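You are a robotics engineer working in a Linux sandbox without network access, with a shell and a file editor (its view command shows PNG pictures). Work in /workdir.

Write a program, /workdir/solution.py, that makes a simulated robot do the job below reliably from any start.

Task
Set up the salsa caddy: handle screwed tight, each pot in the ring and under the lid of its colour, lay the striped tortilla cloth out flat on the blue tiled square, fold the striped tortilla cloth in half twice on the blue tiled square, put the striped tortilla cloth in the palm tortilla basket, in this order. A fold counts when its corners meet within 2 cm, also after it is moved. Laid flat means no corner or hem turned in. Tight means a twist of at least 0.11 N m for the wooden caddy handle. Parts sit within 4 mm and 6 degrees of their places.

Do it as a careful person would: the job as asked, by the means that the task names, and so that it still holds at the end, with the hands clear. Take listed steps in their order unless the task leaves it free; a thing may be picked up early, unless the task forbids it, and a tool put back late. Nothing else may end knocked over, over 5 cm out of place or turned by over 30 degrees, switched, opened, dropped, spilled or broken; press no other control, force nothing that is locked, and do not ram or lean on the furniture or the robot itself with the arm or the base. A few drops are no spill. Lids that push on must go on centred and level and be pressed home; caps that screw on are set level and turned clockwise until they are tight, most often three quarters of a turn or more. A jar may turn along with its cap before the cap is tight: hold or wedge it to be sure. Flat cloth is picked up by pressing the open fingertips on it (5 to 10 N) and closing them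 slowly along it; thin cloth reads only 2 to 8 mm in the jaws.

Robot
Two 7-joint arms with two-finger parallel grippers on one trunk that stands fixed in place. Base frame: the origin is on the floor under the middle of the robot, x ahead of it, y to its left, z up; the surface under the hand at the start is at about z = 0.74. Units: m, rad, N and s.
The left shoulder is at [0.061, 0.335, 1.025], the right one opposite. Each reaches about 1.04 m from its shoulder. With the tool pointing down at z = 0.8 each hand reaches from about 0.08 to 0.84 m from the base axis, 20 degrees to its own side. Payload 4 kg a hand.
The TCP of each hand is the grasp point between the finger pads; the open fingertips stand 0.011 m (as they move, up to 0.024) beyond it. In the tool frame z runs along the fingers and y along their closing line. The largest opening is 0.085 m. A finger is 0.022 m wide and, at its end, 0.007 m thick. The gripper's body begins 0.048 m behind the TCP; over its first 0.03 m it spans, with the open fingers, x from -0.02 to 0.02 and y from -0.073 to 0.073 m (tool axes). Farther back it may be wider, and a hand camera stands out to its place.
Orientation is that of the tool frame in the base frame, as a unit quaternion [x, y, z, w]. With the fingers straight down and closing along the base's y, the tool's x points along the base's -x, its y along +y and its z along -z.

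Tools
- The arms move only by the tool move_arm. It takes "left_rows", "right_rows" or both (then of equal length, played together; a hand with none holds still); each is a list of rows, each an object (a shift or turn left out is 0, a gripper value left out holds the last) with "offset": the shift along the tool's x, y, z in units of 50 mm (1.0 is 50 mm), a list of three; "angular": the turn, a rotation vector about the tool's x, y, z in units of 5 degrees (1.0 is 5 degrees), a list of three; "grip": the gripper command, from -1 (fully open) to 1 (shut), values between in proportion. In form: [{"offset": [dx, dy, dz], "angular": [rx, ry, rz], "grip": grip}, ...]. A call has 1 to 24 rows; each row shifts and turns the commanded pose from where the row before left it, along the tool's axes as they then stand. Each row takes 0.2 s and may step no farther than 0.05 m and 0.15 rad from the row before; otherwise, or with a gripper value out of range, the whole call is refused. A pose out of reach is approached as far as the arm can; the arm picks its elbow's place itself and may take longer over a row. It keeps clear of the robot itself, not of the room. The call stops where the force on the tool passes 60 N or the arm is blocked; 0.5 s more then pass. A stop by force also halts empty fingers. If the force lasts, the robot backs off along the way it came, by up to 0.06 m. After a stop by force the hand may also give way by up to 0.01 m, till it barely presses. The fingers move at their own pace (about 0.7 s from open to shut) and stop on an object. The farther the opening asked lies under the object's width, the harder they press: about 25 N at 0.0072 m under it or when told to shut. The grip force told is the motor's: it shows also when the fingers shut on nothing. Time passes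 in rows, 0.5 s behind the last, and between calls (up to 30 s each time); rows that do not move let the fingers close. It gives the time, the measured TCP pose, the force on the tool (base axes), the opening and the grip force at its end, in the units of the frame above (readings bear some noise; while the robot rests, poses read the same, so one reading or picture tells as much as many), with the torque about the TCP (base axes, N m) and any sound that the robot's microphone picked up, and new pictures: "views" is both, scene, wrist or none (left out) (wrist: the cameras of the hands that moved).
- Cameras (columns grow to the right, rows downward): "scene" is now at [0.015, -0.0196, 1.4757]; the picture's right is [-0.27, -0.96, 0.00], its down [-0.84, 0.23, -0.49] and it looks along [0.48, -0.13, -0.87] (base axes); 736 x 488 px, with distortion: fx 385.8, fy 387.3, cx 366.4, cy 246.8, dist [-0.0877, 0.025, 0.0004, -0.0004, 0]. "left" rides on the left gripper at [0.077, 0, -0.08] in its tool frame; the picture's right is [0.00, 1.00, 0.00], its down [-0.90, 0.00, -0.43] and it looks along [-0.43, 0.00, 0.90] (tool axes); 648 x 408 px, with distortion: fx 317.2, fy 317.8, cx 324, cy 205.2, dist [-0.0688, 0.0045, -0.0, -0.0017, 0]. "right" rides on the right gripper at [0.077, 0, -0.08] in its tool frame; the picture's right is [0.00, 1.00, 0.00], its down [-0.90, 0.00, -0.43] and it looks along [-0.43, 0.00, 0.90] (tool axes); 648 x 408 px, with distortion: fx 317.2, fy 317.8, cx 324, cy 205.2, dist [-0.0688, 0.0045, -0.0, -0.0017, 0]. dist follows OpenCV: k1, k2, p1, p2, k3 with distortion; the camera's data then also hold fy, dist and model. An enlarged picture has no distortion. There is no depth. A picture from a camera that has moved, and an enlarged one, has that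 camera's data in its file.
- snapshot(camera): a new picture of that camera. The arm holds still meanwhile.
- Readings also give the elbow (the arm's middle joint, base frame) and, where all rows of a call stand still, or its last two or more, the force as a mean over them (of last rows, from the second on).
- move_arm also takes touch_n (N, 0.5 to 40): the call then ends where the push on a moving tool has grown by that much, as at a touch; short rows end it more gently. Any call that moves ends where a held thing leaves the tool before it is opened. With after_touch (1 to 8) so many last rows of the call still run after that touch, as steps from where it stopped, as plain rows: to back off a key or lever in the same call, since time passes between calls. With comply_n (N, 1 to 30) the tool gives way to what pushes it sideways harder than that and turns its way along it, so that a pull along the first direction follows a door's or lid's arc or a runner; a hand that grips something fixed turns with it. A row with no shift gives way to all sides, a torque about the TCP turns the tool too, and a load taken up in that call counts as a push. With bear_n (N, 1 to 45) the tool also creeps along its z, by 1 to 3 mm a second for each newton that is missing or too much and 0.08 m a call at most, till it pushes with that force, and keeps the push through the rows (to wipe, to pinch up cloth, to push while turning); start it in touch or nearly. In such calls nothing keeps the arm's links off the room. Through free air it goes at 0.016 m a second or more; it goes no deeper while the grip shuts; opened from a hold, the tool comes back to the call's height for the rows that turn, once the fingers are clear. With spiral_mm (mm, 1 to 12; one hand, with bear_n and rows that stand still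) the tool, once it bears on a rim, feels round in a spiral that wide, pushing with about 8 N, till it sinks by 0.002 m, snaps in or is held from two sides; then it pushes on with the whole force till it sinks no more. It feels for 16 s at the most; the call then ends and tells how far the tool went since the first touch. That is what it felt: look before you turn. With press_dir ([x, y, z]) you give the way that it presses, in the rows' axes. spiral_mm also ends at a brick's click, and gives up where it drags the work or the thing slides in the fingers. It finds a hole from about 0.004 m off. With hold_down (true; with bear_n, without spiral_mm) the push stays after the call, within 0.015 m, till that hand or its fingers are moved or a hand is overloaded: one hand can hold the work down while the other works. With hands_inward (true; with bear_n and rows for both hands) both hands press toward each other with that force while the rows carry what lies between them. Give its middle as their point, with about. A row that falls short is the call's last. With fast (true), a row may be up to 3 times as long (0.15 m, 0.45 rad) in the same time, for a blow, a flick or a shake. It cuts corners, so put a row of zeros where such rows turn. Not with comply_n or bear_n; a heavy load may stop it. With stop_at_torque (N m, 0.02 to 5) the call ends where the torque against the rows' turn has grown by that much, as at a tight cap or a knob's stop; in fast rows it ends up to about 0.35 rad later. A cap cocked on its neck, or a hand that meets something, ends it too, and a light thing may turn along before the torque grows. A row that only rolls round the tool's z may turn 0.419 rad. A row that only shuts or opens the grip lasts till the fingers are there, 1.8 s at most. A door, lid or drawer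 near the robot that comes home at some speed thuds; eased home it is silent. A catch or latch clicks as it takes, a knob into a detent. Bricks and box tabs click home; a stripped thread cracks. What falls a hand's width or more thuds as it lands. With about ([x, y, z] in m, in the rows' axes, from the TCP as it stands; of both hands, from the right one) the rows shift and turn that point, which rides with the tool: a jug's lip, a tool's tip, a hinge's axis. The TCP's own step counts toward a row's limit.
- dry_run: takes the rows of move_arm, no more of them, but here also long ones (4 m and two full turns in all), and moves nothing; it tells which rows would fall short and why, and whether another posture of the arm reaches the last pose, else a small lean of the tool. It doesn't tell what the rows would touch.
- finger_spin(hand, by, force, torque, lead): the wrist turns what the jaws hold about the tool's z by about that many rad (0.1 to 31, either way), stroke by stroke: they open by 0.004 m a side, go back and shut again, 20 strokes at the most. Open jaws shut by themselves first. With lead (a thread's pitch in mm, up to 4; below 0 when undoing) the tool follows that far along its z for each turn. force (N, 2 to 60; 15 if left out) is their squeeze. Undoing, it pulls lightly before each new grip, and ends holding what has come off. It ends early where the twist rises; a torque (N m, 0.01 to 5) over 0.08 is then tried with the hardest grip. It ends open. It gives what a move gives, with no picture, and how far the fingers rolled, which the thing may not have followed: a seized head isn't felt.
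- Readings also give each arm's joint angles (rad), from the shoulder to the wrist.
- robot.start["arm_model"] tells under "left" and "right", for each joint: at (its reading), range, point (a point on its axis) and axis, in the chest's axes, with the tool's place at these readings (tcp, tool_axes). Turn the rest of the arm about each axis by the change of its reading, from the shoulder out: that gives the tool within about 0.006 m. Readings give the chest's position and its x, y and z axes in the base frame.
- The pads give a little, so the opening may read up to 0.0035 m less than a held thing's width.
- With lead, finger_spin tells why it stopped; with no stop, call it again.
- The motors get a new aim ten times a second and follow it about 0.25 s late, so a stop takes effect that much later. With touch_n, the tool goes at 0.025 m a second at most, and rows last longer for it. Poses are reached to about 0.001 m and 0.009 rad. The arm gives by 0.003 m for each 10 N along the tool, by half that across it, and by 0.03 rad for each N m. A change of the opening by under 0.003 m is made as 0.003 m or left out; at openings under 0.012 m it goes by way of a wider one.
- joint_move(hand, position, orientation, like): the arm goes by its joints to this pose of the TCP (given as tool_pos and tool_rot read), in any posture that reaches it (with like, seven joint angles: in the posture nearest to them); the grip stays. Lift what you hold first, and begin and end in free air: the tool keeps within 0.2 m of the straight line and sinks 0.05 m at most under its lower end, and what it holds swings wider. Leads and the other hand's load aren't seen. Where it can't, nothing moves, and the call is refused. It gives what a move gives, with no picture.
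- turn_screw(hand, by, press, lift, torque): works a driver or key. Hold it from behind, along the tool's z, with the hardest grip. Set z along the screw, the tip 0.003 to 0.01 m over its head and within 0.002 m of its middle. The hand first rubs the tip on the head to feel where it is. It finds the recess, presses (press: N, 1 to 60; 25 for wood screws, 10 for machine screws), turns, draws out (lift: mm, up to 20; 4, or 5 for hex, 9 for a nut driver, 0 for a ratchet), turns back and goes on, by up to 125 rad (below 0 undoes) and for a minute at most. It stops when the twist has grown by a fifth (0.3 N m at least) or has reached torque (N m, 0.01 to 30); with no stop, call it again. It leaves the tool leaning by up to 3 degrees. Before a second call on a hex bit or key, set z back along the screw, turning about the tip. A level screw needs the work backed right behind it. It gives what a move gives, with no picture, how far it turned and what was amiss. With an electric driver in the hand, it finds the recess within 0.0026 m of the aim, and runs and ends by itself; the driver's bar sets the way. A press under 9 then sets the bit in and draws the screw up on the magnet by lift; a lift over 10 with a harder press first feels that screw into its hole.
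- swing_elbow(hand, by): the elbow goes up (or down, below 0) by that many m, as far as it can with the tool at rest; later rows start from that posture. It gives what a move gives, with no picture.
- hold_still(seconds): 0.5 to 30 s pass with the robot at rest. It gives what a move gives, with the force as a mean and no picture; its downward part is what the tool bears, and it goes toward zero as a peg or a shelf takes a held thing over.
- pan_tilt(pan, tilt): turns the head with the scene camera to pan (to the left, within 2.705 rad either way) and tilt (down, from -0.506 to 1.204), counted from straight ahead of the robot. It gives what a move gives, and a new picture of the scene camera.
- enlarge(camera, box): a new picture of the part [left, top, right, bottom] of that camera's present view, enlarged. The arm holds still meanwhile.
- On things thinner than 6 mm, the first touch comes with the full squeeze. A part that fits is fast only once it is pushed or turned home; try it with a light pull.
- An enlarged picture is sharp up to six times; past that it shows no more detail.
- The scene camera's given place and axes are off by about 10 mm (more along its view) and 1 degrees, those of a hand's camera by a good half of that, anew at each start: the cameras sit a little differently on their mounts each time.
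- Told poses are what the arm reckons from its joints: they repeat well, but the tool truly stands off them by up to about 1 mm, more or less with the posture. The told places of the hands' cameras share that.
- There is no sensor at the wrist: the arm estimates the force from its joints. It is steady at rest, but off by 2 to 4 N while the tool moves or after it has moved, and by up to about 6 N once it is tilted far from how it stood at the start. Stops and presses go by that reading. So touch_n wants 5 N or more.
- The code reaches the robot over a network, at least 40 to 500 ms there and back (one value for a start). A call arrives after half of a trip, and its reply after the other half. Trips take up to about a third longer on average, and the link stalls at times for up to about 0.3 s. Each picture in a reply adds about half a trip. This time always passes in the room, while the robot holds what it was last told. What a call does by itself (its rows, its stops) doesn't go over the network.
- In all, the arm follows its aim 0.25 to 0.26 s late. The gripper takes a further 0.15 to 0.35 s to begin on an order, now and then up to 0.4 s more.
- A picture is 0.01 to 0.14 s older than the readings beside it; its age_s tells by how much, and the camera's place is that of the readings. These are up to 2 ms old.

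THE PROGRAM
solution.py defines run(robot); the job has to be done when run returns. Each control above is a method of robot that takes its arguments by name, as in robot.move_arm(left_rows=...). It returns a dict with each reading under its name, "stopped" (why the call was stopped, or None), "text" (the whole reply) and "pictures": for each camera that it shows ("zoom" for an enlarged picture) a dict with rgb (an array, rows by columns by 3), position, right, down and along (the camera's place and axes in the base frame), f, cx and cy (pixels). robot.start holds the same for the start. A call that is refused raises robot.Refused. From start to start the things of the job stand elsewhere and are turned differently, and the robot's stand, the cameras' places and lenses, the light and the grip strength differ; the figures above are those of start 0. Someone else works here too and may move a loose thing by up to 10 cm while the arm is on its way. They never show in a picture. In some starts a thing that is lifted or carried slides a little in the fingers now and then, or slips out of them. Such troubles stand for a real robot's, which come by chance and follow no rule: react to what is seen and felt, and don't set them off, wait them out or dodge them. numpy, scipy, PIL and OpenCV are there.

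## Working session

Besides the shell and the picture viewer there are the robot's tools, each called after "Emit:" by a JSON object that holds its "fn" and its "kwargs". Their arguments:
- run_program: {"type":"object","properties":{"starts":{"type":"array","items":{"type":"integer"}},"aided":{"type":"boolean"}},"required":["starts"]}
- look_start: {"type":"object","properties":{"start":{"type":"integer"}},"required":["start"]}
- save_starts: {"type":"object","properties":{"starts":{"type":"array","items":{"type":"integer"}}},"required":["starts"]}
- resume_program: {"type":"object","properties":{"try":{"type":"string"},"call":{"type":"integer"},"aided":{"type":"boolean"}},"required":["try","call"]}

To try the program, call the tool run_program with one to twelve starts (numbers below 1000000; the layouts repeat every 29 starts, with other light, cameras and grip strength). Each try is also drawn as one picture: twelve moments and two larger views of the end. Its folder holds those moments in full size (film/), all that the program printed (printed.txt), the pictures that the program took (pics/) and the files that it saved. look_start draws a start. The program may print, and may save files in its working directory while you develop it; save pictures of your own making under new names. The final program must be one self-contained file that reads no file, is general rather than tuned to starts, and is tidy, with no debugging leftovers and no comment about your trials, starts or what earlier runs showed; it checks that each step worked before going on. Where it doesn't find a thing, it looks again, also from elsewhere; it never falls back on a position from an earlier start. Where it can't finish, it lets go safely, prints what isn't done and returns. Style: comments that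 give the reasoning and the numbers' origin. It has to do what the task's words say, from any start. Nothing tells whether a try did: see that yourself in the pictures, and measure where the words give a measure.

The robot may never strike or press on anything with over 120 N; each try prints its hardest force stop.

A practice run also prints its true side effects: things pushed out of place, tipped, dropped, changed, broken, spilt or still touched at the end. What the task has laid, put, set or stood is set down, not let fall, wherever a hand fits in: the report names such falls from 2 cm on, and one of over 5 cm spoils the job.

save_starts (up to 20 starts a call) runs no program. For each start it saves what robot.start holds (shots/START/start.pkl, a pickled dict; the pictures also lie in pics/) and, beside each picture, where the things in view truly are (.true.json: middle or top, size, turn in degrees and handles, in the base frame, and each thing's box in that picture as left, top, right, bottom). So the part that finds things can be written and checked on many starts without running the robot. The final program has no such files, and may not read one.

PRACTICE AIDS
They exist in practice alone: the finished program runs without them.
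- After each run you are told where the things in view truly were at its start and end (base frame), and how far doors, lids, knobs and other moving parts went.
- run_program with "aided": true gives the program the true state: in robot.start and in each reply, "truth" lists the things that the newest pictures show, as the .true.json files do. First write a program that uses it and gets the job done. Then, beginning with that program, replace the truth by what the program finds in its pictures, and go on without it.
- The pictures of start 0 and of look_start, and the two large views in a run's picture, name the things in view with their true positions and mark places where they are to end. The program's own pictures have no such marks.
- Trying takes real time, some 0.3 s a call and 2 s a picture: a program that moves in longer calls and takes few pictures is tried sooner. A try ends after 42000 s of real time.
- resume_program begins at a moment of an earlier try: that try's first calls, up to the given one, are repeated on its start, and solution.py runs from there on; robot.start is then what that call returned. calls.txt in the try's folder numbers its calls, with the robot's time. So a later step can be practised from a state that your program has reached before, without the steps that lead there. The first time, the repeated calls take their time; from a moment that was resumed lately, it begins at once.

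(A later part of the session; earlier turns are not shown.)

```bash
cd /workdir; grep -n "class Caddy" solution.py; sed -n "$(grep -n 'class Caddy' solution.py | cut -d: -f1),+330p" solution.py
```

```text
764:class Caddy:
class Caddy:
    """Builds the caddy with the right hand, on whose side all its parts lie."""

    hand = "right"

    def __init__(self, rig, square):
        self.rig, self.square = rig, square
        self.layout, self.lidded = None, set()
        self.held = None        # the part in the jaws, in the tool's frame
        self.brimful = set()    # pots that leaned so far that their contents stand at the brim

    def survey(self):
        """Look over the table right of the square; if that fails, again from higher and wider."""
        close = [(x, y, 0.33) for x, y in ((-0.08, -0.1), (-0.1, -0.3), (-0.08, -0.5), (0.12, -0.44), (0.03, -0.3),
                                           (0.12, -0.16))]
        wide = [(x, y, 0.42) for x, y in ((0.1, 0.0), (-0.1, 0.0), (-0.05, -0.2), (-0.12, -0.4), (-0.05, -0.6),
                                          (0.14, -0.55), (0.16, -0.38), (0.14, -0.22))]
        for stations in (close, wide):
            self.rig.unwind(self.hand)
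            views = [self.rig.look_from(self.hand, self.square.world((x, y)), height) for x, y, height in stations]
            try:
                self.layout = Layout(views, Chart(self.square, (-0.26, 0.34), (-0.68, 0.12), 0.0025), self.lidded)
                return self.layout
            except Trouble:
                if stations is wide:
                    raise

    def look_closer(self, part):
        """Fit a leaning or badly seen part again, from three sides of its own axis."""
        rim, views = part.rim, []
        self.rig.unwind(self.hand)
        for side in OUTWARD[::20]:
            way = unit(part.axis * [0.6, 0.6, 1] + [*0.25 * side, 0])
            x, y, _ = rim + 0.26 * way / way[2]     # nearer than x = 0.29 the arm meets the trunk
            views.append(self.rig.look_from(self.hand, (max(x, 0.29), y), 0.31, lean=swing(UP, way) / 2))
        closer = fit_leaning(views, part.kind, part.colour, rim)
        if closer.support < 0.5:
            raise Trouble(f"the {part} was not made out")
        part.foot, part.axis = closer.foot, closer.axis

    def confirm(self, part):
        """Make sure by a new picture that nobody has moved the part since it was found."""
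        again = fit_part([self.rig.snap(self.hand)], part, (0.005, 0.003, 0.002), (0.3, 0.3, *UPRIGHT[2:]))
        if again.support < 0.3 or dist(again.foot, part.foot) > 0.004:
            raise Trouble(f"the {part} is no longer where it was seen")

    def confirm_base(self):
        """The same for the base, whose rings the hand hides: there must be stone just inside its
        edge and none just outside. That holds on 0.8 of it, or on under 0.45 if it is 25 mm off."""
        view = self.rig.snap(self.hand)
        grey = tint(cv2.GaussianBlur(view.rgb, (0, 0), 1.5), "grey")
        inner, outer = (view.project(above(self.layout.stud[:2] + (BASE_RADIUS + margin) * OUTWARD, PLATE))
                        for margin in (-0.006, 0.009))
        clear = view.shows(outer) & (outer[:, 1] < FINGER_OUTLINE[:, 1].min())
        borne_out = clear & (view.at_pixels(inner, grey) > view.at_pixels(outer, grey) + 0.1)
        if borne_out.sum() <= 0.58 * clear.sum():
            raise Trouble("the base is no longer where it was seen")

    def grasp_yaw(self, part, wanted):
        """The yaw that keeps the fingers clearest of the part's neighbours and of the low side of a
        leaning pot, and the camera clear of the handle; among equally good ones, the nearest to
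        the wrist turn that is wanted."""
        def merit(turn):
            closing = toward(middle + turn + np.pi / 2)
            fingers = [part.at(0.03)[:2] + side * (GRASP[part.kind][1] / 2 + 0.008) * closing for side in (-1, 1)]
            room = [dist(finger, place) - radius for finger in fingers
                    for place, radius, top in self.layout.obstacles(part) if TABLE + top > part.at(0.015)[2]]
            to_handle = self.layout.stud - part.at(0.12)
            room.append(np.hypot(*to_handle[:2]) - room_for_hand(middle + turn - heading(to_handle)))
            return ((0 if part.kind == "handle" else min(min(room), 0.03)) - 0.002 * abs(turn - wanted)
                    - 0.03 * abs(closing @ part.axis[:2]) * (part.kind == "pot"))

        middle = np.pi + heading(part.foot - SHOULDER[self.hand])
        return middle + max(np.arange(-2.2, 2.21, 0.1), key=merit)

    def pick(self, part, wanted_turn=0.0):
        """Take a part along its own axis, and right it slowly, so that nothing slops over."""
        rig, hand = self.rig, self.hand
        width, opening, height = GRASP[part.kind]
        if part.kind != "handle" and (part.tilt > 0.1 or part.support < 0.7):
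            self.look_closer(part)
        rig.unwind(hand)
        yaw = self.grasp_yaw(part, wanted_turn)
        lean = swing(UP, part.axis) * (part.tilt > 0.1)     # less than 6 degrees is the fit's noise
        pos, rot = reaching(hand, part.at(height), yaw, lean)
        # Where the hand can't lean as the part does, it must yet come down with the part between its jaws.
        pos += rot[:, 1] * (rot[:, 1] @ (part.at(height - 0.015) - pos))
        near, back = pos - 0.045 * rot[:, 2], unit(part.axis - rot[:, 1] * (rot[:, 1] @ part.axis))
        rig.move(Leg({hand: reaching(hand, above(near, 0.2), yaw)}, opening=OPEN),
                 Leg({hand: within_reach(hand, near, rot)}))
        self.confirm(part)
        rig.move(Leg({hand: None}, opening=opening), Leg({hand: (pos + 0.02 * back, rot)}, 0.06))
        if rig.go(hand, (pos, rot), 0.025, touch_n=8):
            raise Trouble(f"the fingers met something on the way to the {part}")
        rig.move(Leg({hand: None}, opening=(opening, width), rows=3), Leg({hand: None}, opening=0))
        if abs(rig.opening(hand) - width) > 0.005:
            raise Trouble(f"the jaws read {rig.opening(hand):.3f} m, not the width of the {part}")
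        # The pads centre and align the part along their closing line, the tool's y.
        axis = unit(rig.rot(hand).T @ turned(lean) @ UP * [1, 0, 1])
        middle = rig.rot(hand).T @ (part.at(height) - rig.pos(hand)) * [1, 0, 1]
        self.held = Part(part.kind, part.colour, middle - height * axis, axis)
        rig.move(*(Leg({hand: self.holding_at(part.foot + lift * UP, yaw)}, 0.03) for lift in (0.009, 0.02)))
        if part.kind == "pot" and part.tilt > BRIM_TILT:
            self.brimful.add(part.colour)
            if part.colour == "white":      # stiff cream stays heaped till it is tipped 30 degrees back
                back, foot = turned(-0.56 * unit(lean)) @ UP, part.foot + 0.04 * UP
                rig.move(*(Leg({hand: self.holding_at(foot, yaw, axis)}, 0.04, rows=rows)
                           for axis, rows in ((UP, 1), (back, 1), (back, 20), (UP, 1))))

    def held_now(self):
        pos, rot, held = self.rig.pos(self.hand), self.rig.rot(self.hand), self.held
        return Part(held.kind, held.colour, pos + rot @ held.foot, rot @ held.axis)

    def holding_at(self, foot, yaw, axis=UP):
        """The pose that has the held part along an axis, with its foot at this point."""
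        lean = swing(pointing_down(yaw) @ self.held.axis, axis)
        return within_reach(self.hand, foot, pointing_down(yaw, lean), self.held.foot)

    def check_hold(self):
        if abs(self.rig.opening(self.hand) - GRASP[self.held.kind][0]) > 0.008:
            raise Trouble(f"the {self.held} slipped out of the fingers")

    def route(self, part, goal, yaw):
        """Poses that carry the held part to over `goal`: low, but clear of what it crosses,
        and round the mounted handle, which is taller than the fingers are long."""
        hand, stud, start = self.hand, self.layout.stud[:2], self.held_now().foot[:2]
        share = np.linspace(0, 1, 13)
        first = wrist_turn(hand, start, yaw_and_lean(self.rig.rot(hand))[0])
        turns = first + (wrist_turn(hand, goal, yaw) - first) * share
        yaws = turns + np.pi + np.linspace(*(heading(end[:2] - SHOULDER[hand][:2]) for end in (start, goal)), len(share))
        points = np.linspace(start, goal[:2], len(share))
        if part.kind != "handle":
            bearings = heading(start - stud) + wrap(heading(goal[:2] - stud) - heading(start - stud)) * share
            radii = np.maximum(np.linspace(dist(start, stud), dist(goal, stud), len(share)),
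                               room_for_hand(yaws - bearings - np.pi) + 0.004)
            points[1:-1] = (stud + radii[:, None] * toward(bearings).T)[1:-1]
        clear = 0.03 if part.kind == "handle" else 0.015        # the handle's head may slide 0.02 m in the jaws
        heights = [max([BOARD] + [top for place, radius, top in self.layout.obstacles(part)
                                  if dist(point, place) < radius + 0.055]) + clear for point in points]
        heights = ndimage.maximum_filter1d(heights, 3)
        heights = np.minimum(np.maximum.accumulate(heights), np.maximum.accumulate(heights[::-1])[::-1])
        return [self.holding_at(above(point, height), angle) for point, height, angle in zip(points, heights, yaws)]

    def follow(self, poses):
        speeds = 0.03 + 0.07 * np.sin(np.linspace(0, np.pi, len(poses)))      # no jolt at either end
        self.rig.move(*(Leg({self.hand: pose}, speed) for pose, speed in zip(poses, speeds)))

    def lower(self, foot, yaw):
        """Lower the held part till it touches; returns how far over `foot` its own foot stopped."""
        self.rig.go(self.hand, self.holding_at(foot - 0.006 * UP, yaw), 0.015, touch_n=6)
        return self.held_now().foot[2] - foot[2]

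    def release(self, kind):
        self.rig.go(self.hand, opening=GRASP[kind][1])
        self.held = None
        pos, rot = self.rig.shifted(self.hand, 0.035 * UP)
        self.rig.move(Leg({self.hand: within_reach(self.hand, pos, rot)}, 0.06),
                      Leg({self.hand: reaching(self.hand, above(pos, 0.2), yaw_and_lean(rot)[0])}, 0.15))

    def bring(self, part, goal, yaw):
        """Carry a part to `goal` and set it in. If that fails, as when it has slid in the fingers,
        put it back."""
        way = []
        try:
            self.pick(part, wrist_turn(self.hand, goal, yaw))
            way = self.route(part, goal, yaw)
            self.follow(way)
            self.check_hold()
            self.confirm_base()
            self.set_in(goal, yaw)
        except Trouble:
            if way and self.rig.opening(self.hand) > GRASP[part.kind][0] - 0.008:
                self.follow(way[::-1])
                self.lower(above(part.foot, 0), yaw_and_lean(way[0][1])[0])
            raise
        finally:
            self.release(part.kind)

    def cover_brimful(self, foot, yaw):
        """Like lower, for the lid of a brimful pot. Stiff cream squirts out under a lid that is
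        pressed, so that one is only entered and left to settle. Thin salsa wells out round a plug
        that creeps in, so those are shut in one short stroke."""
        if self.held.colour == "white":
            self.rig.move(*(Leg({self.hand: self.holding_at(foot + height * UP, yaw)}, speed, rows=rows)
                            for height, speed, rows in ((0.009, 0.01, 1), (0.002, 0.003, 1), (0.002, 0.003, 15))))
            return 0.0
        self.rig.go(self.hand, self.holding_at(foot - 0.0045 * UP, yaw), 0.125)
        return self.held_now().foot[2] - foot[2]

    def set_in(self, goal, yaw):
        """Set the held part in at the aim or, if it lands on an edge there, on circles round it."""
        kind = self.held.kind
        put = self.cover_brimful if kind == "lid" and self.held.colour in self.brimful else self.lower
        for offset in [(0, 0), *0.0018 * OUTWARD[::10], *0.0033 * OUTWARD[::5]][:None if kind == "handle" else 7]:
            aim = goal + [*offset, 0]
            if self.rig.go(self.hand, self.holding_at(aim + 0.018 * UP, yaw), 0.025, touch_n=8):
                raise Trouble(f"the {self.held} touched too early")
            gap = put(aim, yaw)
            if gap < SUNK[kind]:
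                return
            if gap > 0.017:     # no edge is that high
                raise Trouble(f"the {self.held} touched too early")
            self.rig.go(self.hand, self.rig.shifted(self.hand, 0.013 * UP))
            self.check_hold()
        raise Trouble(f"the {self.held} did not go into its seat")

    def tighten(self):
        """Spin the handle down its five turns of 1.25 mm thread, and prove the twist."""
        rig, hand = self.rig, self.hand
        _, opening, height = GRASP["handle"]
        pos = self.layout.handle.at(height)
        yaw = np.pi + heading(pos - SHOULDER[hand])
        rig.unwind(hand)
        rig.move(Leg({hand: reaching(hand, above(pos, 0.2), yaw)}, opening=OPEN),
                 Leg({hand: reaching(hand, pos + 0.045 * UP, yaw)}))
        try:
            self.confirm_base()
            rig.go(hand, reaching(hand, pos, yaw), 0.06, opening)
            for _ in range(6):      # a call turns about 15 rad at most
                if rig.call("finger_spin", hand=hand, by=15, force=20, torque=0.16, lead=1.25)["stopped"]:
                    if any(self.twist(angle) > TIGHT for angle in (0.03, 0.06, 0.12)):
                        return self.make_room()
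            raise Trouble("the handle did not get tight")
        finally:
            self.release("handle")

    def twist(self, angle):
        """The torque with which the handle resists a small further turn. The reading drifts while
        the arm moves, so it is taken at rest, against the reading once the jaws have let go."""
        rig, hand = self.rig, self.hand
        rig.go(hand, opening=0)
        rig.go(hand, (rig.pos(hand), turned(-angle * UP) @ rig.rot(hand)), rows=4)
        twisting = rig.state[f"{hand}_moment"][2]
        rig.go(hand, opening=GRASP["handle"][1])
        return twisting - rig.state[f"{hand}_moment"][2]

    def make_room(self):
        """If the base crowds the square, or its far ring is beyond an upright hand's reach, lift it
        aside by its handle, by less than the 5 cm allowed."""
        rig, hand, layout = self.rig, self.hand, self.layout

        def lack(shift):
            crowding = self.square.local(layout.stud + shift)[1] + BASE_RADIUS + SQUARE / 2 + 0.03
            beyond = max(dist(ring + shift, SHOULDER[hand]) for ring in layout.rings.values()) - 0.705
            blocked = any(dist(layout.stud + shift, part.foot) < BASE_RADIUS + RIM + 0.01
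                          for part in layout.loose.values())
            return max(crowding, 0) + 2 * max(beyond, 0) + (0.1 + 10 * blocked) * np.linalg.norm(shift)

        shift = min((np.append(length * way, 0) for length in (0, 0.022, 0.033, 0.044) for way in OUTWARD), key=lack)
        if lack(0 * shift) - lack(shift) > 0.01:
            rig.go(hand, opening=0)
            rig.move(*(Leg({hand: rig.shifted(hand, step)}, 0.025) for step in (0.012 * UP, shift + 0.012 * UP, shift)))

    def mount_handle(self):
        if not self.survey().handle_on:
            stud = self.layout.stud
            self.bring(self.layout.handle, stud, np.pi + heading(stud - SHOULDER[self.hand]))
            if not self.survey().handle_on:
                raise Trouble("the handle does not stand on the stud")
        self.tighten()
        self.layout = None

    def order(self):
        """The colours in the order of work. Pots that lean on the board's edge come last, when the
        others are safely shut; among them the steepest, which is nearest to running over, is first."""
        layout = self.survey()
        tilts = {colour: layout.loose.get(("pot", colour), layout.tops[colour]).tilt for colour in COLOURS}
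        return sorted(COLOURS, key=lambda colour: (tilts[colour] > BRIM_TILT, -tilts[colour]))

    def place(self, kind, colour):
        """One pot or lid; the survey that checks it also serves the next part."""
        layout = self.layout or self.survey()
        try:
            if (kind, colour) in layout.loose:
                goal = above(layout.rings[colour], SEAT[kind])
                # The hand's flat back goes toward the handle, as far as the wrist's range allows.
                yaw = heading(layout.stud - goal)
                turn = wrist_turn(self.hand, goal, yaw)
                self.bring(layout.loose[kind, colour], goal, yaw - turn + np.clip(turn, -WRIST_LIMIT, WRIST_LIMIT))
                if kind == "lid":
                    self.lidded.add(colour)
                if (kind, colour) in self.survey().loose:
                    raise Trouble(f"the {colour} {kind} is not seen in its place")
        except Trouble:
            self.layout = None
            raise


# ---------------------------------------------------------------- seeing the cloth

CLOTH = 0.295               # side of the cloth, measured as it lies flat
STRIPE_PITCH = CLOTH / 5
BASKET = 0.21               # outer side of the basket, whose corners are rounded by 0.03
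BASKET_HEIGHT = 0.04
INSET = 0.032               # from a corner along the hem to a pinch: 2 cm of cloth stay beside the fingers


def fabric(rgb):
    """Masks of what has the cloth's colours, and of its magenta stripes alone. Ratios of the
    colours are used, since shadows leave them much as they are."""
    red, green, blue = np.log(np.moveaxis(cv2.GaussianBlur(rgb, (0, 0), 0.8), -1, 0) + 0.02)
    warmth, pink = red - blue, (red + blue) / 2 - green     # warmth: tiles under -0.2, cloth 0.15, wood 0.58
    striped = (pink > 0.08) & (warmth > 0.12) & (blue > green - 0.05) & (blue - green > 0.6 * pink - 0.15)
    return striped | ((warmth > -0.06) & (warmth < 0.35) & (np.abs(pink) < 0.1)), striped & (pink > 0.35)


def fabric_on_weave(rgb):
    """The same on a chart of the basket, which tints the cloth. The weave has far less blue than the
    cloth in any light; Otsu's threshold parts the two."""
    stripes = fabric(rgb)[1]
    red, _, blue = np.moveaxis(cv2.GaussianBlur(rgb, (0, 0), 0.8), -1, 0)
    share = np.uint8(255 * blue / (red + blue + 0.01))
    least, _ = cv2.threshold(share[~grown(stripes, 2)], 0, 1, cv2.THRESH_OTSU)
    return grown(stripes, 1) | (share > least), stripes


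def ramp(value, bad, good):
    """A mark that goes from 0 at `bad` to 1 at `good`."""
    return np.clip((value - bad) / (good - bad), 0, 1)


class Block:
    """Something that stands on the table: a box with rounded corners, or a cylinder.
    Of a hollow one only the wall is in the way."""

    def __init__(self, frame, width, radius, height, hollow=False):
        self.frame, self.radius, self.height, self.hollow = frame, radius, height, hollow
        self.straight = width / 2 - radius

    def outside(self, points):
        """How far points lie outside its outline; below 0 within."""
```

View /workdir/runs/133_start401/film.png

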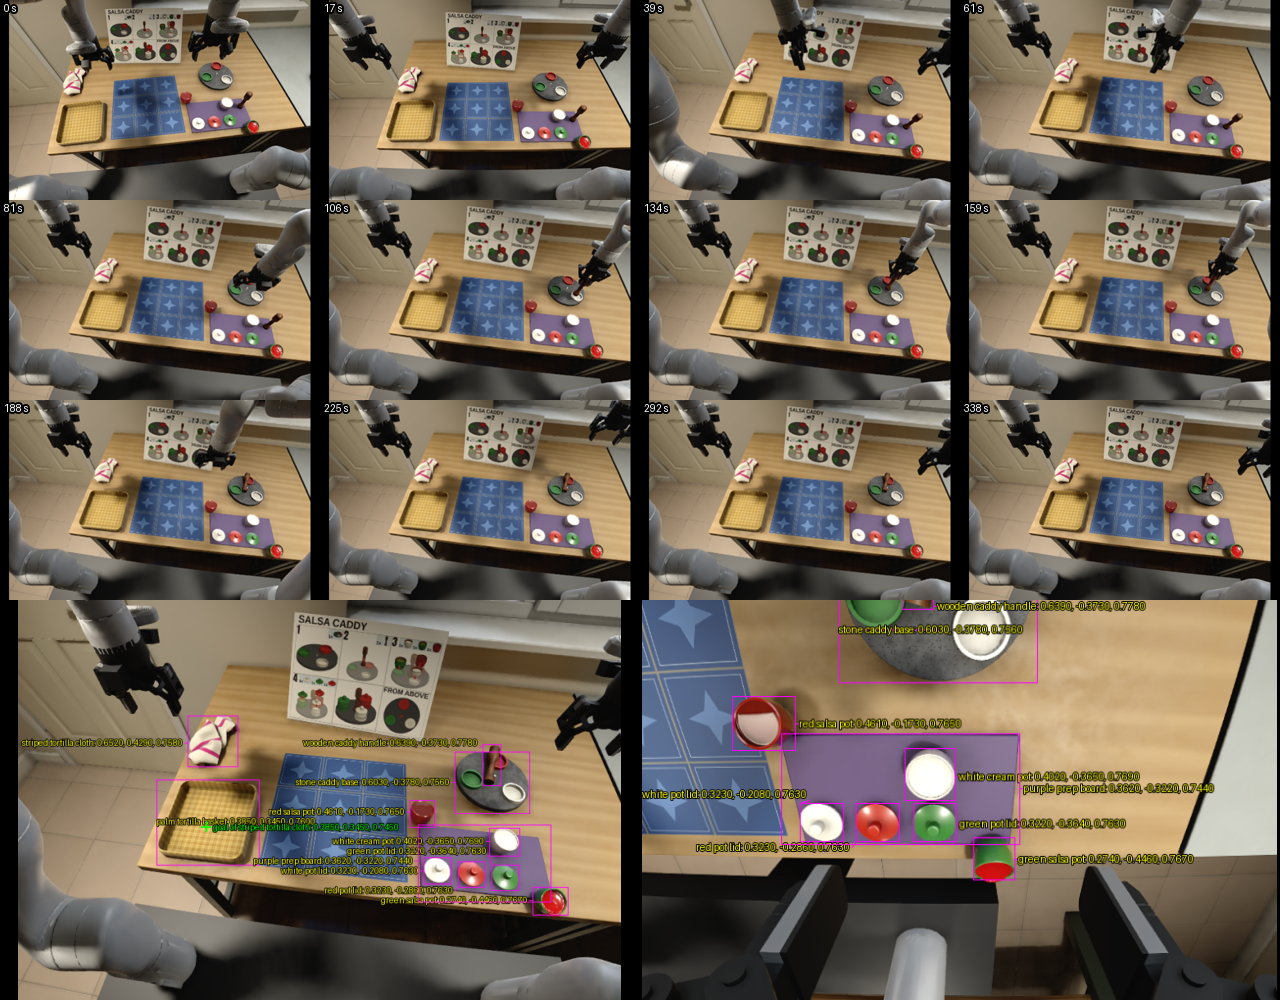

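```bash
cd /workdir/runs; ls 133_start401/pics | grep png | tr '\n' ' '; echo; ls 133_start402/pics | grep png | tr '\n' ' '; echo; sed -n 30,90p 133_start401/calls.txt | cut -c1-220
```

```text
000_left.png 000_right.png 000_scene.png 005_scene.png 006_scene.png 007_zoom.png 009_left.png 012_left.png 015_left.png 017_left.png 020_left.png 024_right.png 026_right.png 029_right.png 031_right.png 034_right.png 038_right.png 040_right.png 043_right.png 045_right.png 048_right.png 050_right.png 053_right.png 062_right.png 115_right.png 118_right.png 120_right.png 122_right.png 124_right.png 127_right.png 131_right.png 133_right.png 135_right.png 138_right.png 140_right.png 142_right.png 145_right.png 149_right.png 151_right.png 154_right.png 156_right.png 158_right.png 160_right.png 164_right.png 168_right.png 170_right.png 173_right.png 175_right.png 177_right.png 179_right.png 183_right.png 187_right.png 189_right.png 191_right.png 194_right.png 196_right.png 198_right.png 201_right.png 
000_left.png 000_right.png 000_scene.png 005_scene.png 006_scene.png 007_zoom.png 009_left.png 012_left.png 014_left.png 016_left.png 019_left.png 023_right.png 025_right.png 028_right.png 030_right.png 033_right.png 037_right.png 039_right.png 041_right.png 044_right.png 046_right.png 048_right.png 052_right.png 061_right.png 069_right.png 071_right.png 073_right.png 076_right.png 078_right.png 080_right.png 084_right.png 103_right.png 105_right.png 107_right.png 109_right.png 112_right.png 114_right.png 116_right.png 124_right.png 131_right.png 133_right.png 135_right.png 137_right.png 139_right.png 141_right.png 145_right.png 153_right.png 159_right.png 161_right.png 163_right.png 165_right.png 168_right.png 170_right.png 173_right.png 181_right.png 187_right.png 189_right.png 191_right.png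 193_right.png 196_right.png 198_right.png 200_right.png 208_right.png 214_right.png 216_right.png 218_right.png 220_right.png 222_right.png 224_right.png 228_right.png 230_right.png 232_right.png 234_right.png 236_right.png 238_right.png 240_right.png 242_right.png 244_right.png 247_right.png 253_right.png 259_right.png 261_right.png 263_right.png 266_right.png 268_right.png 270_right.png 273_right.png 275_right.png 277_right.png 279_right.png 281_right.png 283_right.png 286_right.png 288_right.png 290_right.png 292_right.png 298_right.png 305_right.png 307_right.png 309_right.png 311_right.png 313_right.png 315_right.png 318_right.png 320_right.png 322_right.png 324_right.png 326_right.png 329_right.png 331_right.png 333_right.png 335_right.png 337_right.png 343_right.png 350_right.png 352_right.png 354_right.png 356_right.png 358_right.png 360_right.png 363_right.png 365_right.png 367_right.png 369_right.png 371_right.png 373_right.png 376_right.png 378_right.png 380_right.png 382_right.png 388_right.png 394_right.png 396_right.png 398_right.png 401_right.png 403_right.png 405_right.png 
30 72.1 s move_arm
31 72.5 s snapshot
32 75.3 s move_arm
33 75.7 s snapshot
34 78.4 s move_arm
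35 78.8 s snapshot
36 81.3 s move_arm
37 81.7 s snapshot
38 84.2 s move_arm
39 84.5 s snapshot
40 91.0 s move_arm
41 91.4 s snapshot
42 94.4 s move_arm
43 96.2 s move_arm
44 98.8 s move_arm
45 100.5 s move_arm
46 106.3 s move_arm
47 108.9 s move_arm
48 109.3 s snapshot
49 111.7 s move_arm
50 113.5 s move_arm
51 114.5 s move_arm
52 115.8 s move_arm
53 117.5 s move_arm
54 118.5 s move_arm
55 119.7 s move_arm
56 121.5 s move_arm
57 122.6 s move_arm
58 123.9 s move_arm
59 125.6 s move_arm
60 126.7 s move_arm
61 128.0 s move_arm
62 129.6 s move_arm
63 130.7 s move_arm
64 132.0 s move_arm
65 133.9 s move_arm
66 135.0 s move_arm
67 136.2 s move_arm
68 138.0 s move_arm
69 139.0 s move_arm
70 140.3 s move_arm
71 142.1 s move_arm
72 143.2 s move_arm
73 144.4 s move_arm
74 146.1 s move_arm
75 147.2 s move_arm
76 148.5 s move_arm
77 150.4 s move_arm
78 151.5 s move_arm
79 152.8 s move_arm
80 154.6 s move_arm
81 155.7 s move_arm
82 156.9 s move_arm
83 158.6 s move_arm
84 159.7 s move_arm
85 160.9 s move_arm
86 162.6 s move_arm
87 163.7 s move_arm
88 164.9 s move_arm
89 167.5 s move_arm
90 169.0 s move_arm
```

```bash
cd /workdir; sed -n 505,763p solution.py
```

```text
           "lid": [(0.0293, 0.008), (0.0293, 0.006), (0.007, 0.03)],
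           "ring": [(0.0297, 0.012)],
           "handle": [(0.014, 0.0), (0.014, 0.112), (0.011, 0.12), (0.005, 0.124)]}
SEAT = {"ring": PLATE, "pot": PLATE, "lid": PLATE + 0.036}      # each foot's height; a lid's plug is 6 mm deep
RING_CIRCLE = 0.0643        # from the stud to the middle of each ring
BOARD = 0.008               # thickness of the prep board
UPRIGHT = (0.01, 0.01, 30, 1, 1)        # trust in a guess whose height and tilt are known


def tint(rgb, colour):
    """How strongly each pixel has a part's colour: 0.25 to 0.8 on the part, 0 on the table."""
    red, green, blue = np.moveaxis(rgb, -1, 0)
    if colour == "red":
        strength = red - np.maximum(green, blue) - np.abs(green - blue)
    elif colour == "green":
        strength = 2 * (green - np.maximum(0.85 * red, 1.2 * blue))
    elif colour == "white":
        strength = rgb.min(axis=-1) - 0.7 * np.ptp(rgb, axis=-1) - 0.15
    elif colour == "grey":
        strength = 0.6 - 1.5 * np.ptp(rgb, axis=-1) / (rgb.max(axis=-1) + 0.05)
    else:       # brown: redder than the table, however dark, but yellower or darker than the red glaze
        redder = np.clip((0.75 * red - green) / (red + 0.1) * 6, 0, 0.7)
        strength = redder * np.clip((0.25 - tint(rgb, "red")) * 8, 0, 1) * (blue < green + 0.25 * (red - green))
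    return np.maximum(strength, 0)


class Part:
    """A turned part: the middle of its foot and its axis. `support` is the share of its outline
    that the pictures bore out."""

    def __init__(self, kind, colour, foot, axis=UP, support=0.0):
        self.kind, self.colour, self.support = kind, colour, support
        self.foot, self.axis = np.array(foot, float), np.array(axis, float)

    def __str__(self):
        return f"{self.colour} {self.kind}"

    @property
    def tilt(self):
        return np.linalg.norm(swing(UP, self.axis))

    @property
    def rim(self):
        return self.at(PROFILE[self.kind][0][1])

    def at(self, height):
        return self.foot + height * self.axis

    def points(self):
        circle = OUTWARD @ turned(swing(UP, self.axis))[:, :2].T
        return np.concatenate([self.at(height) + radius * circle for radius, height in PROFILE[self.kind]])

    def layer(self, view):
        """A picture in which this part is bright against what lies round it."""
        layer = tint(view.rgb, self.colour)
        if self.kind == "pot" and self.colour != "white":
            # Red salsa may reach the brim of either pot, and highlights on the brim have no colour.
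            layer = np.maximum(layer, tint(view.rgb, "red")) + view.rgb[..., COLOURS.index(self.colour)] / 2
        return layer


OUTWARD = toward(np.arange(60) * 2 * np.pi / 60).T


def edges_near(view, layer, points, reach):
    """For each outward direction in the picture: which of the points lies farthest that way,
    the pixel within `reach` of it where the layer falls most steeply, and that pixel's weight
    (NaN where it can't be seen)."""
    pixels = view.project(points)
    farthest = np.argmax(pixels @ OUTWARD.T, axis=0)
    steps = np.arange(-reach - 1.5, reach + 1.6, 0.25)
    probes = pixels[farthest, None] + steps[:, None] * OUTWARD[:, None]
    fall = -ndimage.gaussian_filter1d(view.at_pixels(probes, layer), 3.5, axis=1, order=1, mode="nearest")
    best = (np.arange(len(OUTWARD)), np.argmax(fall * np.exp(-0.5 * (steps / reach) ** 4), axis=1))
    weight = np.where(view.shows(probes).all(axis=1), np.clip(fall[best] / 0.015, 0, 1), np.nan)
    return farthest, probes[best], weight


def fit_part(views, guess, reaches=(0.007, 0.004, 0.003, 0.002), trust=(0.01, 0.01, 0.01, 0.002, 0.002)):
    """Fit a part's place and tilt to its outline in the views, searching ever closer. `trust`
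    weighs the guess's x, y, z and two tilts against one point of the outline."""
    views = [view for view in views if view.shows(view.project(guess.points())).mean() > 0.4]
    if not views:
        return Part(guess.kind, guess.colour, guess.foot, guess.axis)
    layers = [guess.layer(view) for view in views]
    scales = [np.linalg.norm(guess.foot - view.pos) / view.focal[0] for view in views]      # m a pixel

    def part_of(x):
        return Part(guess.kind, guess.colour, x[:3], unit([x[3], x[4], 1]))

    def misfit(x):
        points = part_of(x).points()
        return np.concatenate([np.sum((view.project(points[farthest]) - found) * OUTWARD, axis=1) * scale
                               for view, scale, (farthest, found, _) in zip(views, scales, edges)])

    def robust_misfit(x):
        capped = np.tanh(misfit(x) * 3 / reach) * reach / 3
        return np.concatenate([np.nan_to_num(weight) * capped, (x - start) * trust])

    start = x = np.concatenate([guess.foot, guess.axis[:2] / guess.axis[2]])
    for reach in reaches:
        edges = [edges_near(view, layer, part_of(x).points(), reach / scale)
                 for view, layer, scale in zip(views, layers, scales)]
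        weight = np.concatenate([edge[2] for edge in edges])
        x = least_squares(robust_misfit, x, x_scale=[1, 1, 1, 30, 30], ftol=1e-3, method="lm").x
    part = part_of(x)
    part.support = np.nansum(weight * (np.abs(misfit(x)) < 0.001)) / max(np.isfinite(weight).sum(), 40)
    return part


def sweep(views, chart, colour, heights):
    """For each height, the mean over the views of a colour's strength on the chart."""
    layers = [tint(view.rgb, colour) for view in views]
    for height in heights:
        drawn = [view.draw(chart, height, layer) for view, layer in zip(views, layers)]
        count = sum(seen.astype(np.float32) for _, seen in drawn)
        yield sum(layer * seen for layer, seen in drawn) / np.maximum(count, 1.5)


def find_rims(views, chart, colour):
    """Centres of the rims of one colour on a chart, the clearest first. A rim stands still from
    view to view, and so stays sharp in their mean, only in the plane of its own height."""
    reach = int(RIM / chart.cell) + 4
    radius = np.hypot(*np.mgrid[-reach:reach + 1, -reach:reach + 1]) * chart.cell
    inner, outer = np.abs(radius - RIM + 0.002) < 0.002, np.abs(radius - RIM - 0.0035) < 0.0025
    kernel = np.float32(inner / inner.sum() - outer / outer.sum())
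    heights = np.arange(0.008, 0.07, 0.008)
    scores = [cv2.filter2D(np.minimum(mean, 0.6), -1, kernel) for mean in sweep(views, chart, colour, heights)]
    level, score = np.argmax(scores, axis=0), np.max(scores, axis=0)
    rims = []
    while len(rims) < 4 and score.max() > 0.1:      # true rims score 0.14 to 0.55
        peak = np.unravel_index(np.argmax(score), score.shape)
        rims.append(above(chart.xy[peak], heights[level[peak]]))
        score[np.linalg.norm(chart.xy - chart.xy[peak], axis=-1) < 1.7 * RIM] = 0
    return rims


def fit_leaning(views, kind, colour, rim):
    """The pot or lid that has this rim. It may lean on the board's edge, so leaning guesses are
    tried too unless the level one fits well."""
    best = None
    for lean in [(0, 0), *0.3 * OUTWARD[::10]]:
        axis = unit([*lean, 1])
        part = fit_part(views, Part(kind, colour, rim - PROFILE[kind][0][1] * axis, axis))
        best = part if best is None or part.support > best.support else best
        if best.support > 0.8:
            break
    return best


def find_handle(views, chart):
    """The upright handle: the one place that is brown at every height, from every side."""
    score = np.mean(list(sweep(views, chart, "brown", (0.03, 0.06, 0.09, 0.12))), axis=0)
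    score = cv2.GaussianBlur(score, (0, 0), 0.004 / chart.cell)
    place = chart.xy[np.unravel_index(np.argmax(score), score.shape)]
    fits = (fit_part(views, Part("handle", "brown", above(place, height)), (0.012, 0.007, 0.004, 0.003, 0.002),
                     (0.01, 0.01, 0.01, 1, 1)) for height in (BOARD, PLATE + 0.004))
    return max(fits, key=lambda handle: handle.support)


def askew(part):
    """Whether a pot or lid on the base misses the task's 6 degrees or 4 mm. Its height is only that
    sure if nearly all its outline is seen."""
    return (part.support > 0.7 and part.tilt > np.radians(6)
            or part.support > 0.85 and abs(part.foot[2] - TABLE - SEAT[part.kind]) > 0.004)


def evened(rings, colour):
    """The rings' places, with that of one colour reckoned from the other two."""
    first, second = (ring for other, ring in rings.items() if other != colour)
    normal = np.cross(unit(second - first), UP)
    return {**rings, colour: (first + second) / 2 + 1.5 * RING_CIRCLE * normal * np.sign(normal @ (rings[colour] - first))}


class Layout:
    """Where the caddy's parts are, from a set of views. By colour, `tops` holds the topmost part at
    each ring and `rings` the middle of its floor; `loose` holds the other parts by (kind, colour).
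    A lid on a pot has nearly the pot's outline, so `lidded` tells on which one was set."""

    def __init__(self, views, chart, lidded):
        rims = {colour: find_rims(views, chart, colour) for colour in COLOURS}
        # The base is where three rims, one of each colour, lie evenly round a middle. Loose lids
        # may do so by chance, but their rims are lower than a ring's 0.03 m.
        three = min(itertools.product(*rims.values()), default=None,
                    key=lambda three: unevenness(three) + sum(max(TABLE + 0.024 - rim[2], 0) for rim in three))
        if three is None or unevenness(three) > 0.025:
            raise Trouble("the base's three rings were not seen")
        self.tops, self.loose = {}, {}
        for colour, on_base in zip(COLOURS, three):
            kind = "ring" if on_base[2] < TABLE + 0.045 else "pot"      # their rims: 0.03 and 0.06 m high
            parts = [fit_leaning(views, "pot" if rim[2] > TABLE + 0.03 else "lid", colour, rim)
                     for rim in rims[colour] if rim is not on_base]
            if kind == "ring" and len(parts) > 1 and all(part.kind == "lid" for part in parts):
                # The rim of a steeply leaning pot can seem as low as a lid's; it then makes the poorer lid.
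                lid, other = sorted(parts[:2], key=lambda part: -part.support)
                parts = [lid, fit_leaning(views, "pot", colour, above(other.foot, 0.04))]
            for part in parts:
                # Salsa up to the brim of another pot looks like a red rim too.
                filling = colour == "red" and any(dist(part.rim, rim) < 0.01 for rim in rims["green"] + rims["white"])
                if part.support > 0.45 and not (filling and part.support < 0.8):
                    self.loose.setdefault((part.kind, colour), part)
            if kind == "pot" and colour in lidded and ("lid", colour) not in self.loose:
                kind = "lid"
            for later in list(SEAT)[list(SEAT).index(kind) + 1:]:
                if (later, colour) not in self.loose:
                    raise Trouble(f"the {colour} {later} was not seen")
            self.tops[colour] = (fit_part(views, Part(kind, colour, above(on_base, PLATE)), trust=UPRIGHT)
                                 if kind == "ring" else fit_leaning(views, kind, colour, on_base))
        self.handle = find_handle(views, chart)
        self.rings = {colour: above(top.rim, PLATE) for colour, top in self.tops.items()}
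        # A part that sits askew or off centre hides its ring: it is the one without which the
        # rings lie best round the handle.
        colour = max(COLOURS, key=lambda colour: askew(self.tops[colour])
                     - dist(sum(evened(self.rings, colour).values()) / 3, self.handle.foot))
        top = self.tops[colour]
        if top.kind != "ring" and (askew(top) or unevenness(self.rings.values()) > 0.006):
            self.rings = evened(self.rings, colour)
            if top.support > 0.7:
                self.loose[top.kind, colour] = top
        self.stud = sum(self.rings.values()) / 3
        self.handle_on = dist(self.handle.foot, self.stud) < 0.008
        if not self.handle_on and self.handle.support < 0.3:
            raise Trouble("the handle was not seen standing")

    def obstacles(self, but):
        """(place, radius, height of the top) of the base and all pots and lids but one."""
        things = [(self.stud, BASE_RADIUS, PLATE + 0.014)]
        things += [(self.rings[colour], RIM, PLATE + 0.042) for colour, top in self.tops.items() if top.kind == "lid"]
        for part in [*self.tops.values(), *self.loose.values()]:
            if part is not but:
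                top = part.points()[:, 2].max() - TABLE
                things.append((part.at(0.03), RIM if top > 0.04 else RIM / 2, top))    # a low lid: its knob
        return things


def unevenness(three):
    """How far three points are from lying as the base's rings do."""
    return max(abs(dist(a, b) - np.sqrt(3) * RING_CIRCLE) for a, b in itertools.combinations(three, 2))


# ---------------------------------------------------------------- setting up the caddy

# For each kind of part: its width in the jaws, the opening to come down with, and the TCP's height
# over its foot. The pads then cover a pot's upright wall, a lid's knob and the handle's head.
GRASP = {"pot": (0.057, 0.072, 0.040), "lid": (0.016, 0.036, 0.040), "handle": (0.028, 0.05, 0.104)}
# How far over its seat a part may stop and yet have gone in. The handle's bore takes the stud from
# 1.2 mm off and sinks from 14 to 5 mm, where the thread begins; rims stop a pot at 12, a lid at 6 mm.
SUNK = {"handle": 0.009, "pot": 0.003, "lid": 0.003}
TIGHT = 0.16                # N m: the task's 0.11, and more than the reading's noise on top
BRIM_TILT = 0.19            # pots are filled to 5 mm under a brim of 25 mm radius
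WRIST_LIMIT = 2.7           # of the last joint's 3.05 rad


def room_for_hand(angle):
    """How far from the mounted handle the tool's axis must stay, by the angle between its yaw and
    the way to the handle: first the hand's flat back faces it, then its knuckles, then its camera."""
    return np.interp(np.abs(wrap(angle)), [0.5, 1.2, np.pi], [0.062, 0.11, 0.14])
```

```bash
cd /workdir; grep -n "^def calibrate" -B62 -A50 solution.py | cut -d- -f2- | cut -c1-150; cat dev/logs.py | head -30
```

```text
        image = self.rgb if image is None else image
        grid = np.clip(pixels, -9, 9999).astype(np.float32).reshape(len(pixels), -1, 2)
        return cv2.remap(image, grid, None, cv2.INTER_LINEAR).reshape(pixels.shape[:-1] + image.shape[2:])

    def shows(self, pixels):
        return self.at_pixels(pixels, self.free) > 0.99

    def draw(self, chart, height=0.0, image=None):
        """The chart as this picture shows it at a height over the table, and where it shows it."""
        pixels = self.project(above(chart.xy, height))
        return self.at_pixels(pixels, image), self.shows(pixels)


# ---------------------------------------------------------------- the tiled square

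SQUARE = 0.35               # side of the tiled square: three by three tiles with a star each
TILE = SQUARE / 3
STARS = np.array(list(itertools.product((-TILE, 0, TILE), repeat=2)))


def find_square(view):
    """Rough frame of the tiled square: the one large blue patch on the table."""
    chart = Chart(Frame((0, 0)), (0.1, 1.1), (-0.7, 0.7), 0.004)
    rgb, seen = view.draw(chart)
    red, green, blue = np.moveaxis(rgb, -1, 0)
    for blueness in (1.25, 1.05, 0.9):      # floor and walls in a wide view upset the grey card
        mask = seen & (blue > blueness * red + 0.015) & (green > (0.65 + 0.3 * blueness) * red)
        labels, count = ndimage.label(opened(closed(mask, 3), 12))
        for label in range(1, count + 1):
            frame, sides = bounding_box(chart.xy[labels == label])
            if np.all(np.abs(sides - SQUARE) < 0.04):
                return frame
    return None


def star_pixels(view, square):
    """Which of the nine stars the picture shows, and at which pixels."""
    cell, half, search = 0.001, 37, 55
    angles = np.arange(8) * np.pi / 4
    points = np.where(np.arange(8) % 2, 13.4, 35.0)[:, None] * toward(angles).T     # mm, as printed
    fine = np.zeros((8 * (2 * half + 1),) * 2, np.float32)
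    cv2.fillPoly(fine, [np.round((points + half + 0.5) * 8 * 16 - 8).astype(np.int32)], 1, shift=4)
    pattern = cv2.resize(fine, None, fx=1 / 8, fy=1 / 8, interpolation=cv2.INTER_AREA)
    found, pixels = [], []
    for number, star in enumerate(STARS):
        span = (-(half + search) * cell, (half + search + 0.5) * cell)
        chart = Chart(Frame(square.world(star), square.yaw), span, span, cell)
        rgb, seen = view.draw(chart)
        light = np.log(rgb[..., 1] + 0.04)
        light -= cv2.GaussianBlur(light, (0, 0), 5)        # takes out the arms' shadows
        match = cv2.matchTemplate(light, pattern - cv2.GaussianBlur(pattern, (0, 0), 5), cv2.TM_CCOEFF_NORMED)
        row, col = np.unravel_index(np.argmax(match[1:-1, 1:-1]), match[2:, 2:].shape)
        near = match[row:row + 3, col:col + 3]
        tips = np.round(points + (row, col) + half + 1).astype(int)
        if near[1, 1] < 0.75 or not seen[tips[:, 0], tips[:, 1]].all():
            continue
        shift = [(a - c) / (2 * (a - 2 * b + c)) for a, b, c in (near[:, 1], near[1])]
        found.append(number)
        pixels.append(view.project(above(chart.point(np.add((row, col), shift) + half + 1), 0)))
    return np.array(found, int), np.reshape(pixels, (-1, 2))


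271:def calibrate(views, square):
    """Fit the square's frame and each camera's mount to the stars in the views.
    A hand's mount comes out because it looks from sides that lie half a turn apart."""
    cameras = ("scene",) + HANDS
    # How far the task says things are off: the head's mount 10 mm and 1 degree, the hands' a good
    # half of that, and each arm as a whole (the last three of a camera's nine numbers) 1 mm.
    spread = np.concatenate([np.repeat([0.01 * scale, 0.018 * scale, 0.001], 3) for scale in (1, 0.6, 0.6)])

    def unpack(x):
        return Frame(x[:2], x[2]), dict(zip(cameras, x[3:].reshape(3, 9)))

    def misfit(x):
        frame, mounts = unpack(x)
        errors = [(View(view.picture, view.camera, mounts[view.camera])
                   .project(above(frame.world(STARS[found]), 0) + mounts[view.camera][6:]) - pixels).ravel()
                  for view, (found, pixels) in zip(views, sightings)]
        return np.concatenate(errors + [0.5 * x[3:] / spread])

    x = np.concatenate([square.centre, [square.yaw], np.zeros(27)])
    for _ in range(3):
        square, mounts = unpack(x)
        sightings = [star_pixels(View(view.picture, view.camera, mounts[view.camera]), square) for view in views]
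        x = least_squares(misfit, x, loss="soft_l1", f_scale=2.0, x_scale=0.01).x
    errors = misfit(x)[:-len(spread)]
    if len(errors) < 40 or np.median(np.abs(errors)) > 2:       # a good fit leaves under 1 pixel
        raise Trouble("the stars of the tiled square were not made out")
    return unpack(x)


# ---------------------------------------------------------------- arms

OPEN = 0.085                # largest opening of a gripper
ROW_TIME = 0.2
CAMERA_AT = np.array([0.077, 0.0, -0.08])       # a hand's camera, in its tool frame
SHOULDER = {hand: np.array([0.06, 0.33 * SIDE[hand], 1.025]) for hand in HANDS}
WRIST_BACK = 0.31           # from the TCP back to the wrist's bend (arm_model)
WRIST_RANGE = (0.26, 0.725)     # from the shoulder: the elbow's ends give 0.243 and 0.735


def pointing_down(yaw, lean=(0, 0, 0)):
    """Tool orientation with the fingers down and closing across the direction `yaw`. The camera
    stands on the side opposite to `yaw` and looks that way. `lean` is a further rotation vector."""
    return turned(lean) @ turned(yaw * UP) @ np.diag([-1.0, 1.0, -1.0])


def fingertips(opening):
    """How far the fingertips stand beyond the TCP: they swing on 57 mm links, from 0.024 m shut
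    to 0.011 m open."""
    return 0.024 - 0.057 + np.sqrt(0.057 ** 2 - ((opening - 0.012) / 2) ** 2)


import pickle,json,glob,cv2,numpy as np,os
def load(run):
    out=[]
    with open(run+'/log.pkl','rb') as f:
        while True:
            try: out.append(pickle.load(f))
            except EOFError: break
    return out
def pic(path):
    c=json.load(open(path[:-4]+'.json')); c={k:(np.array(v) if isinstance(v,list) else v) for k,v in c.items()}
    c['rgb']=cv2.imread(path)[:,:,::-1].copy(); return c
```

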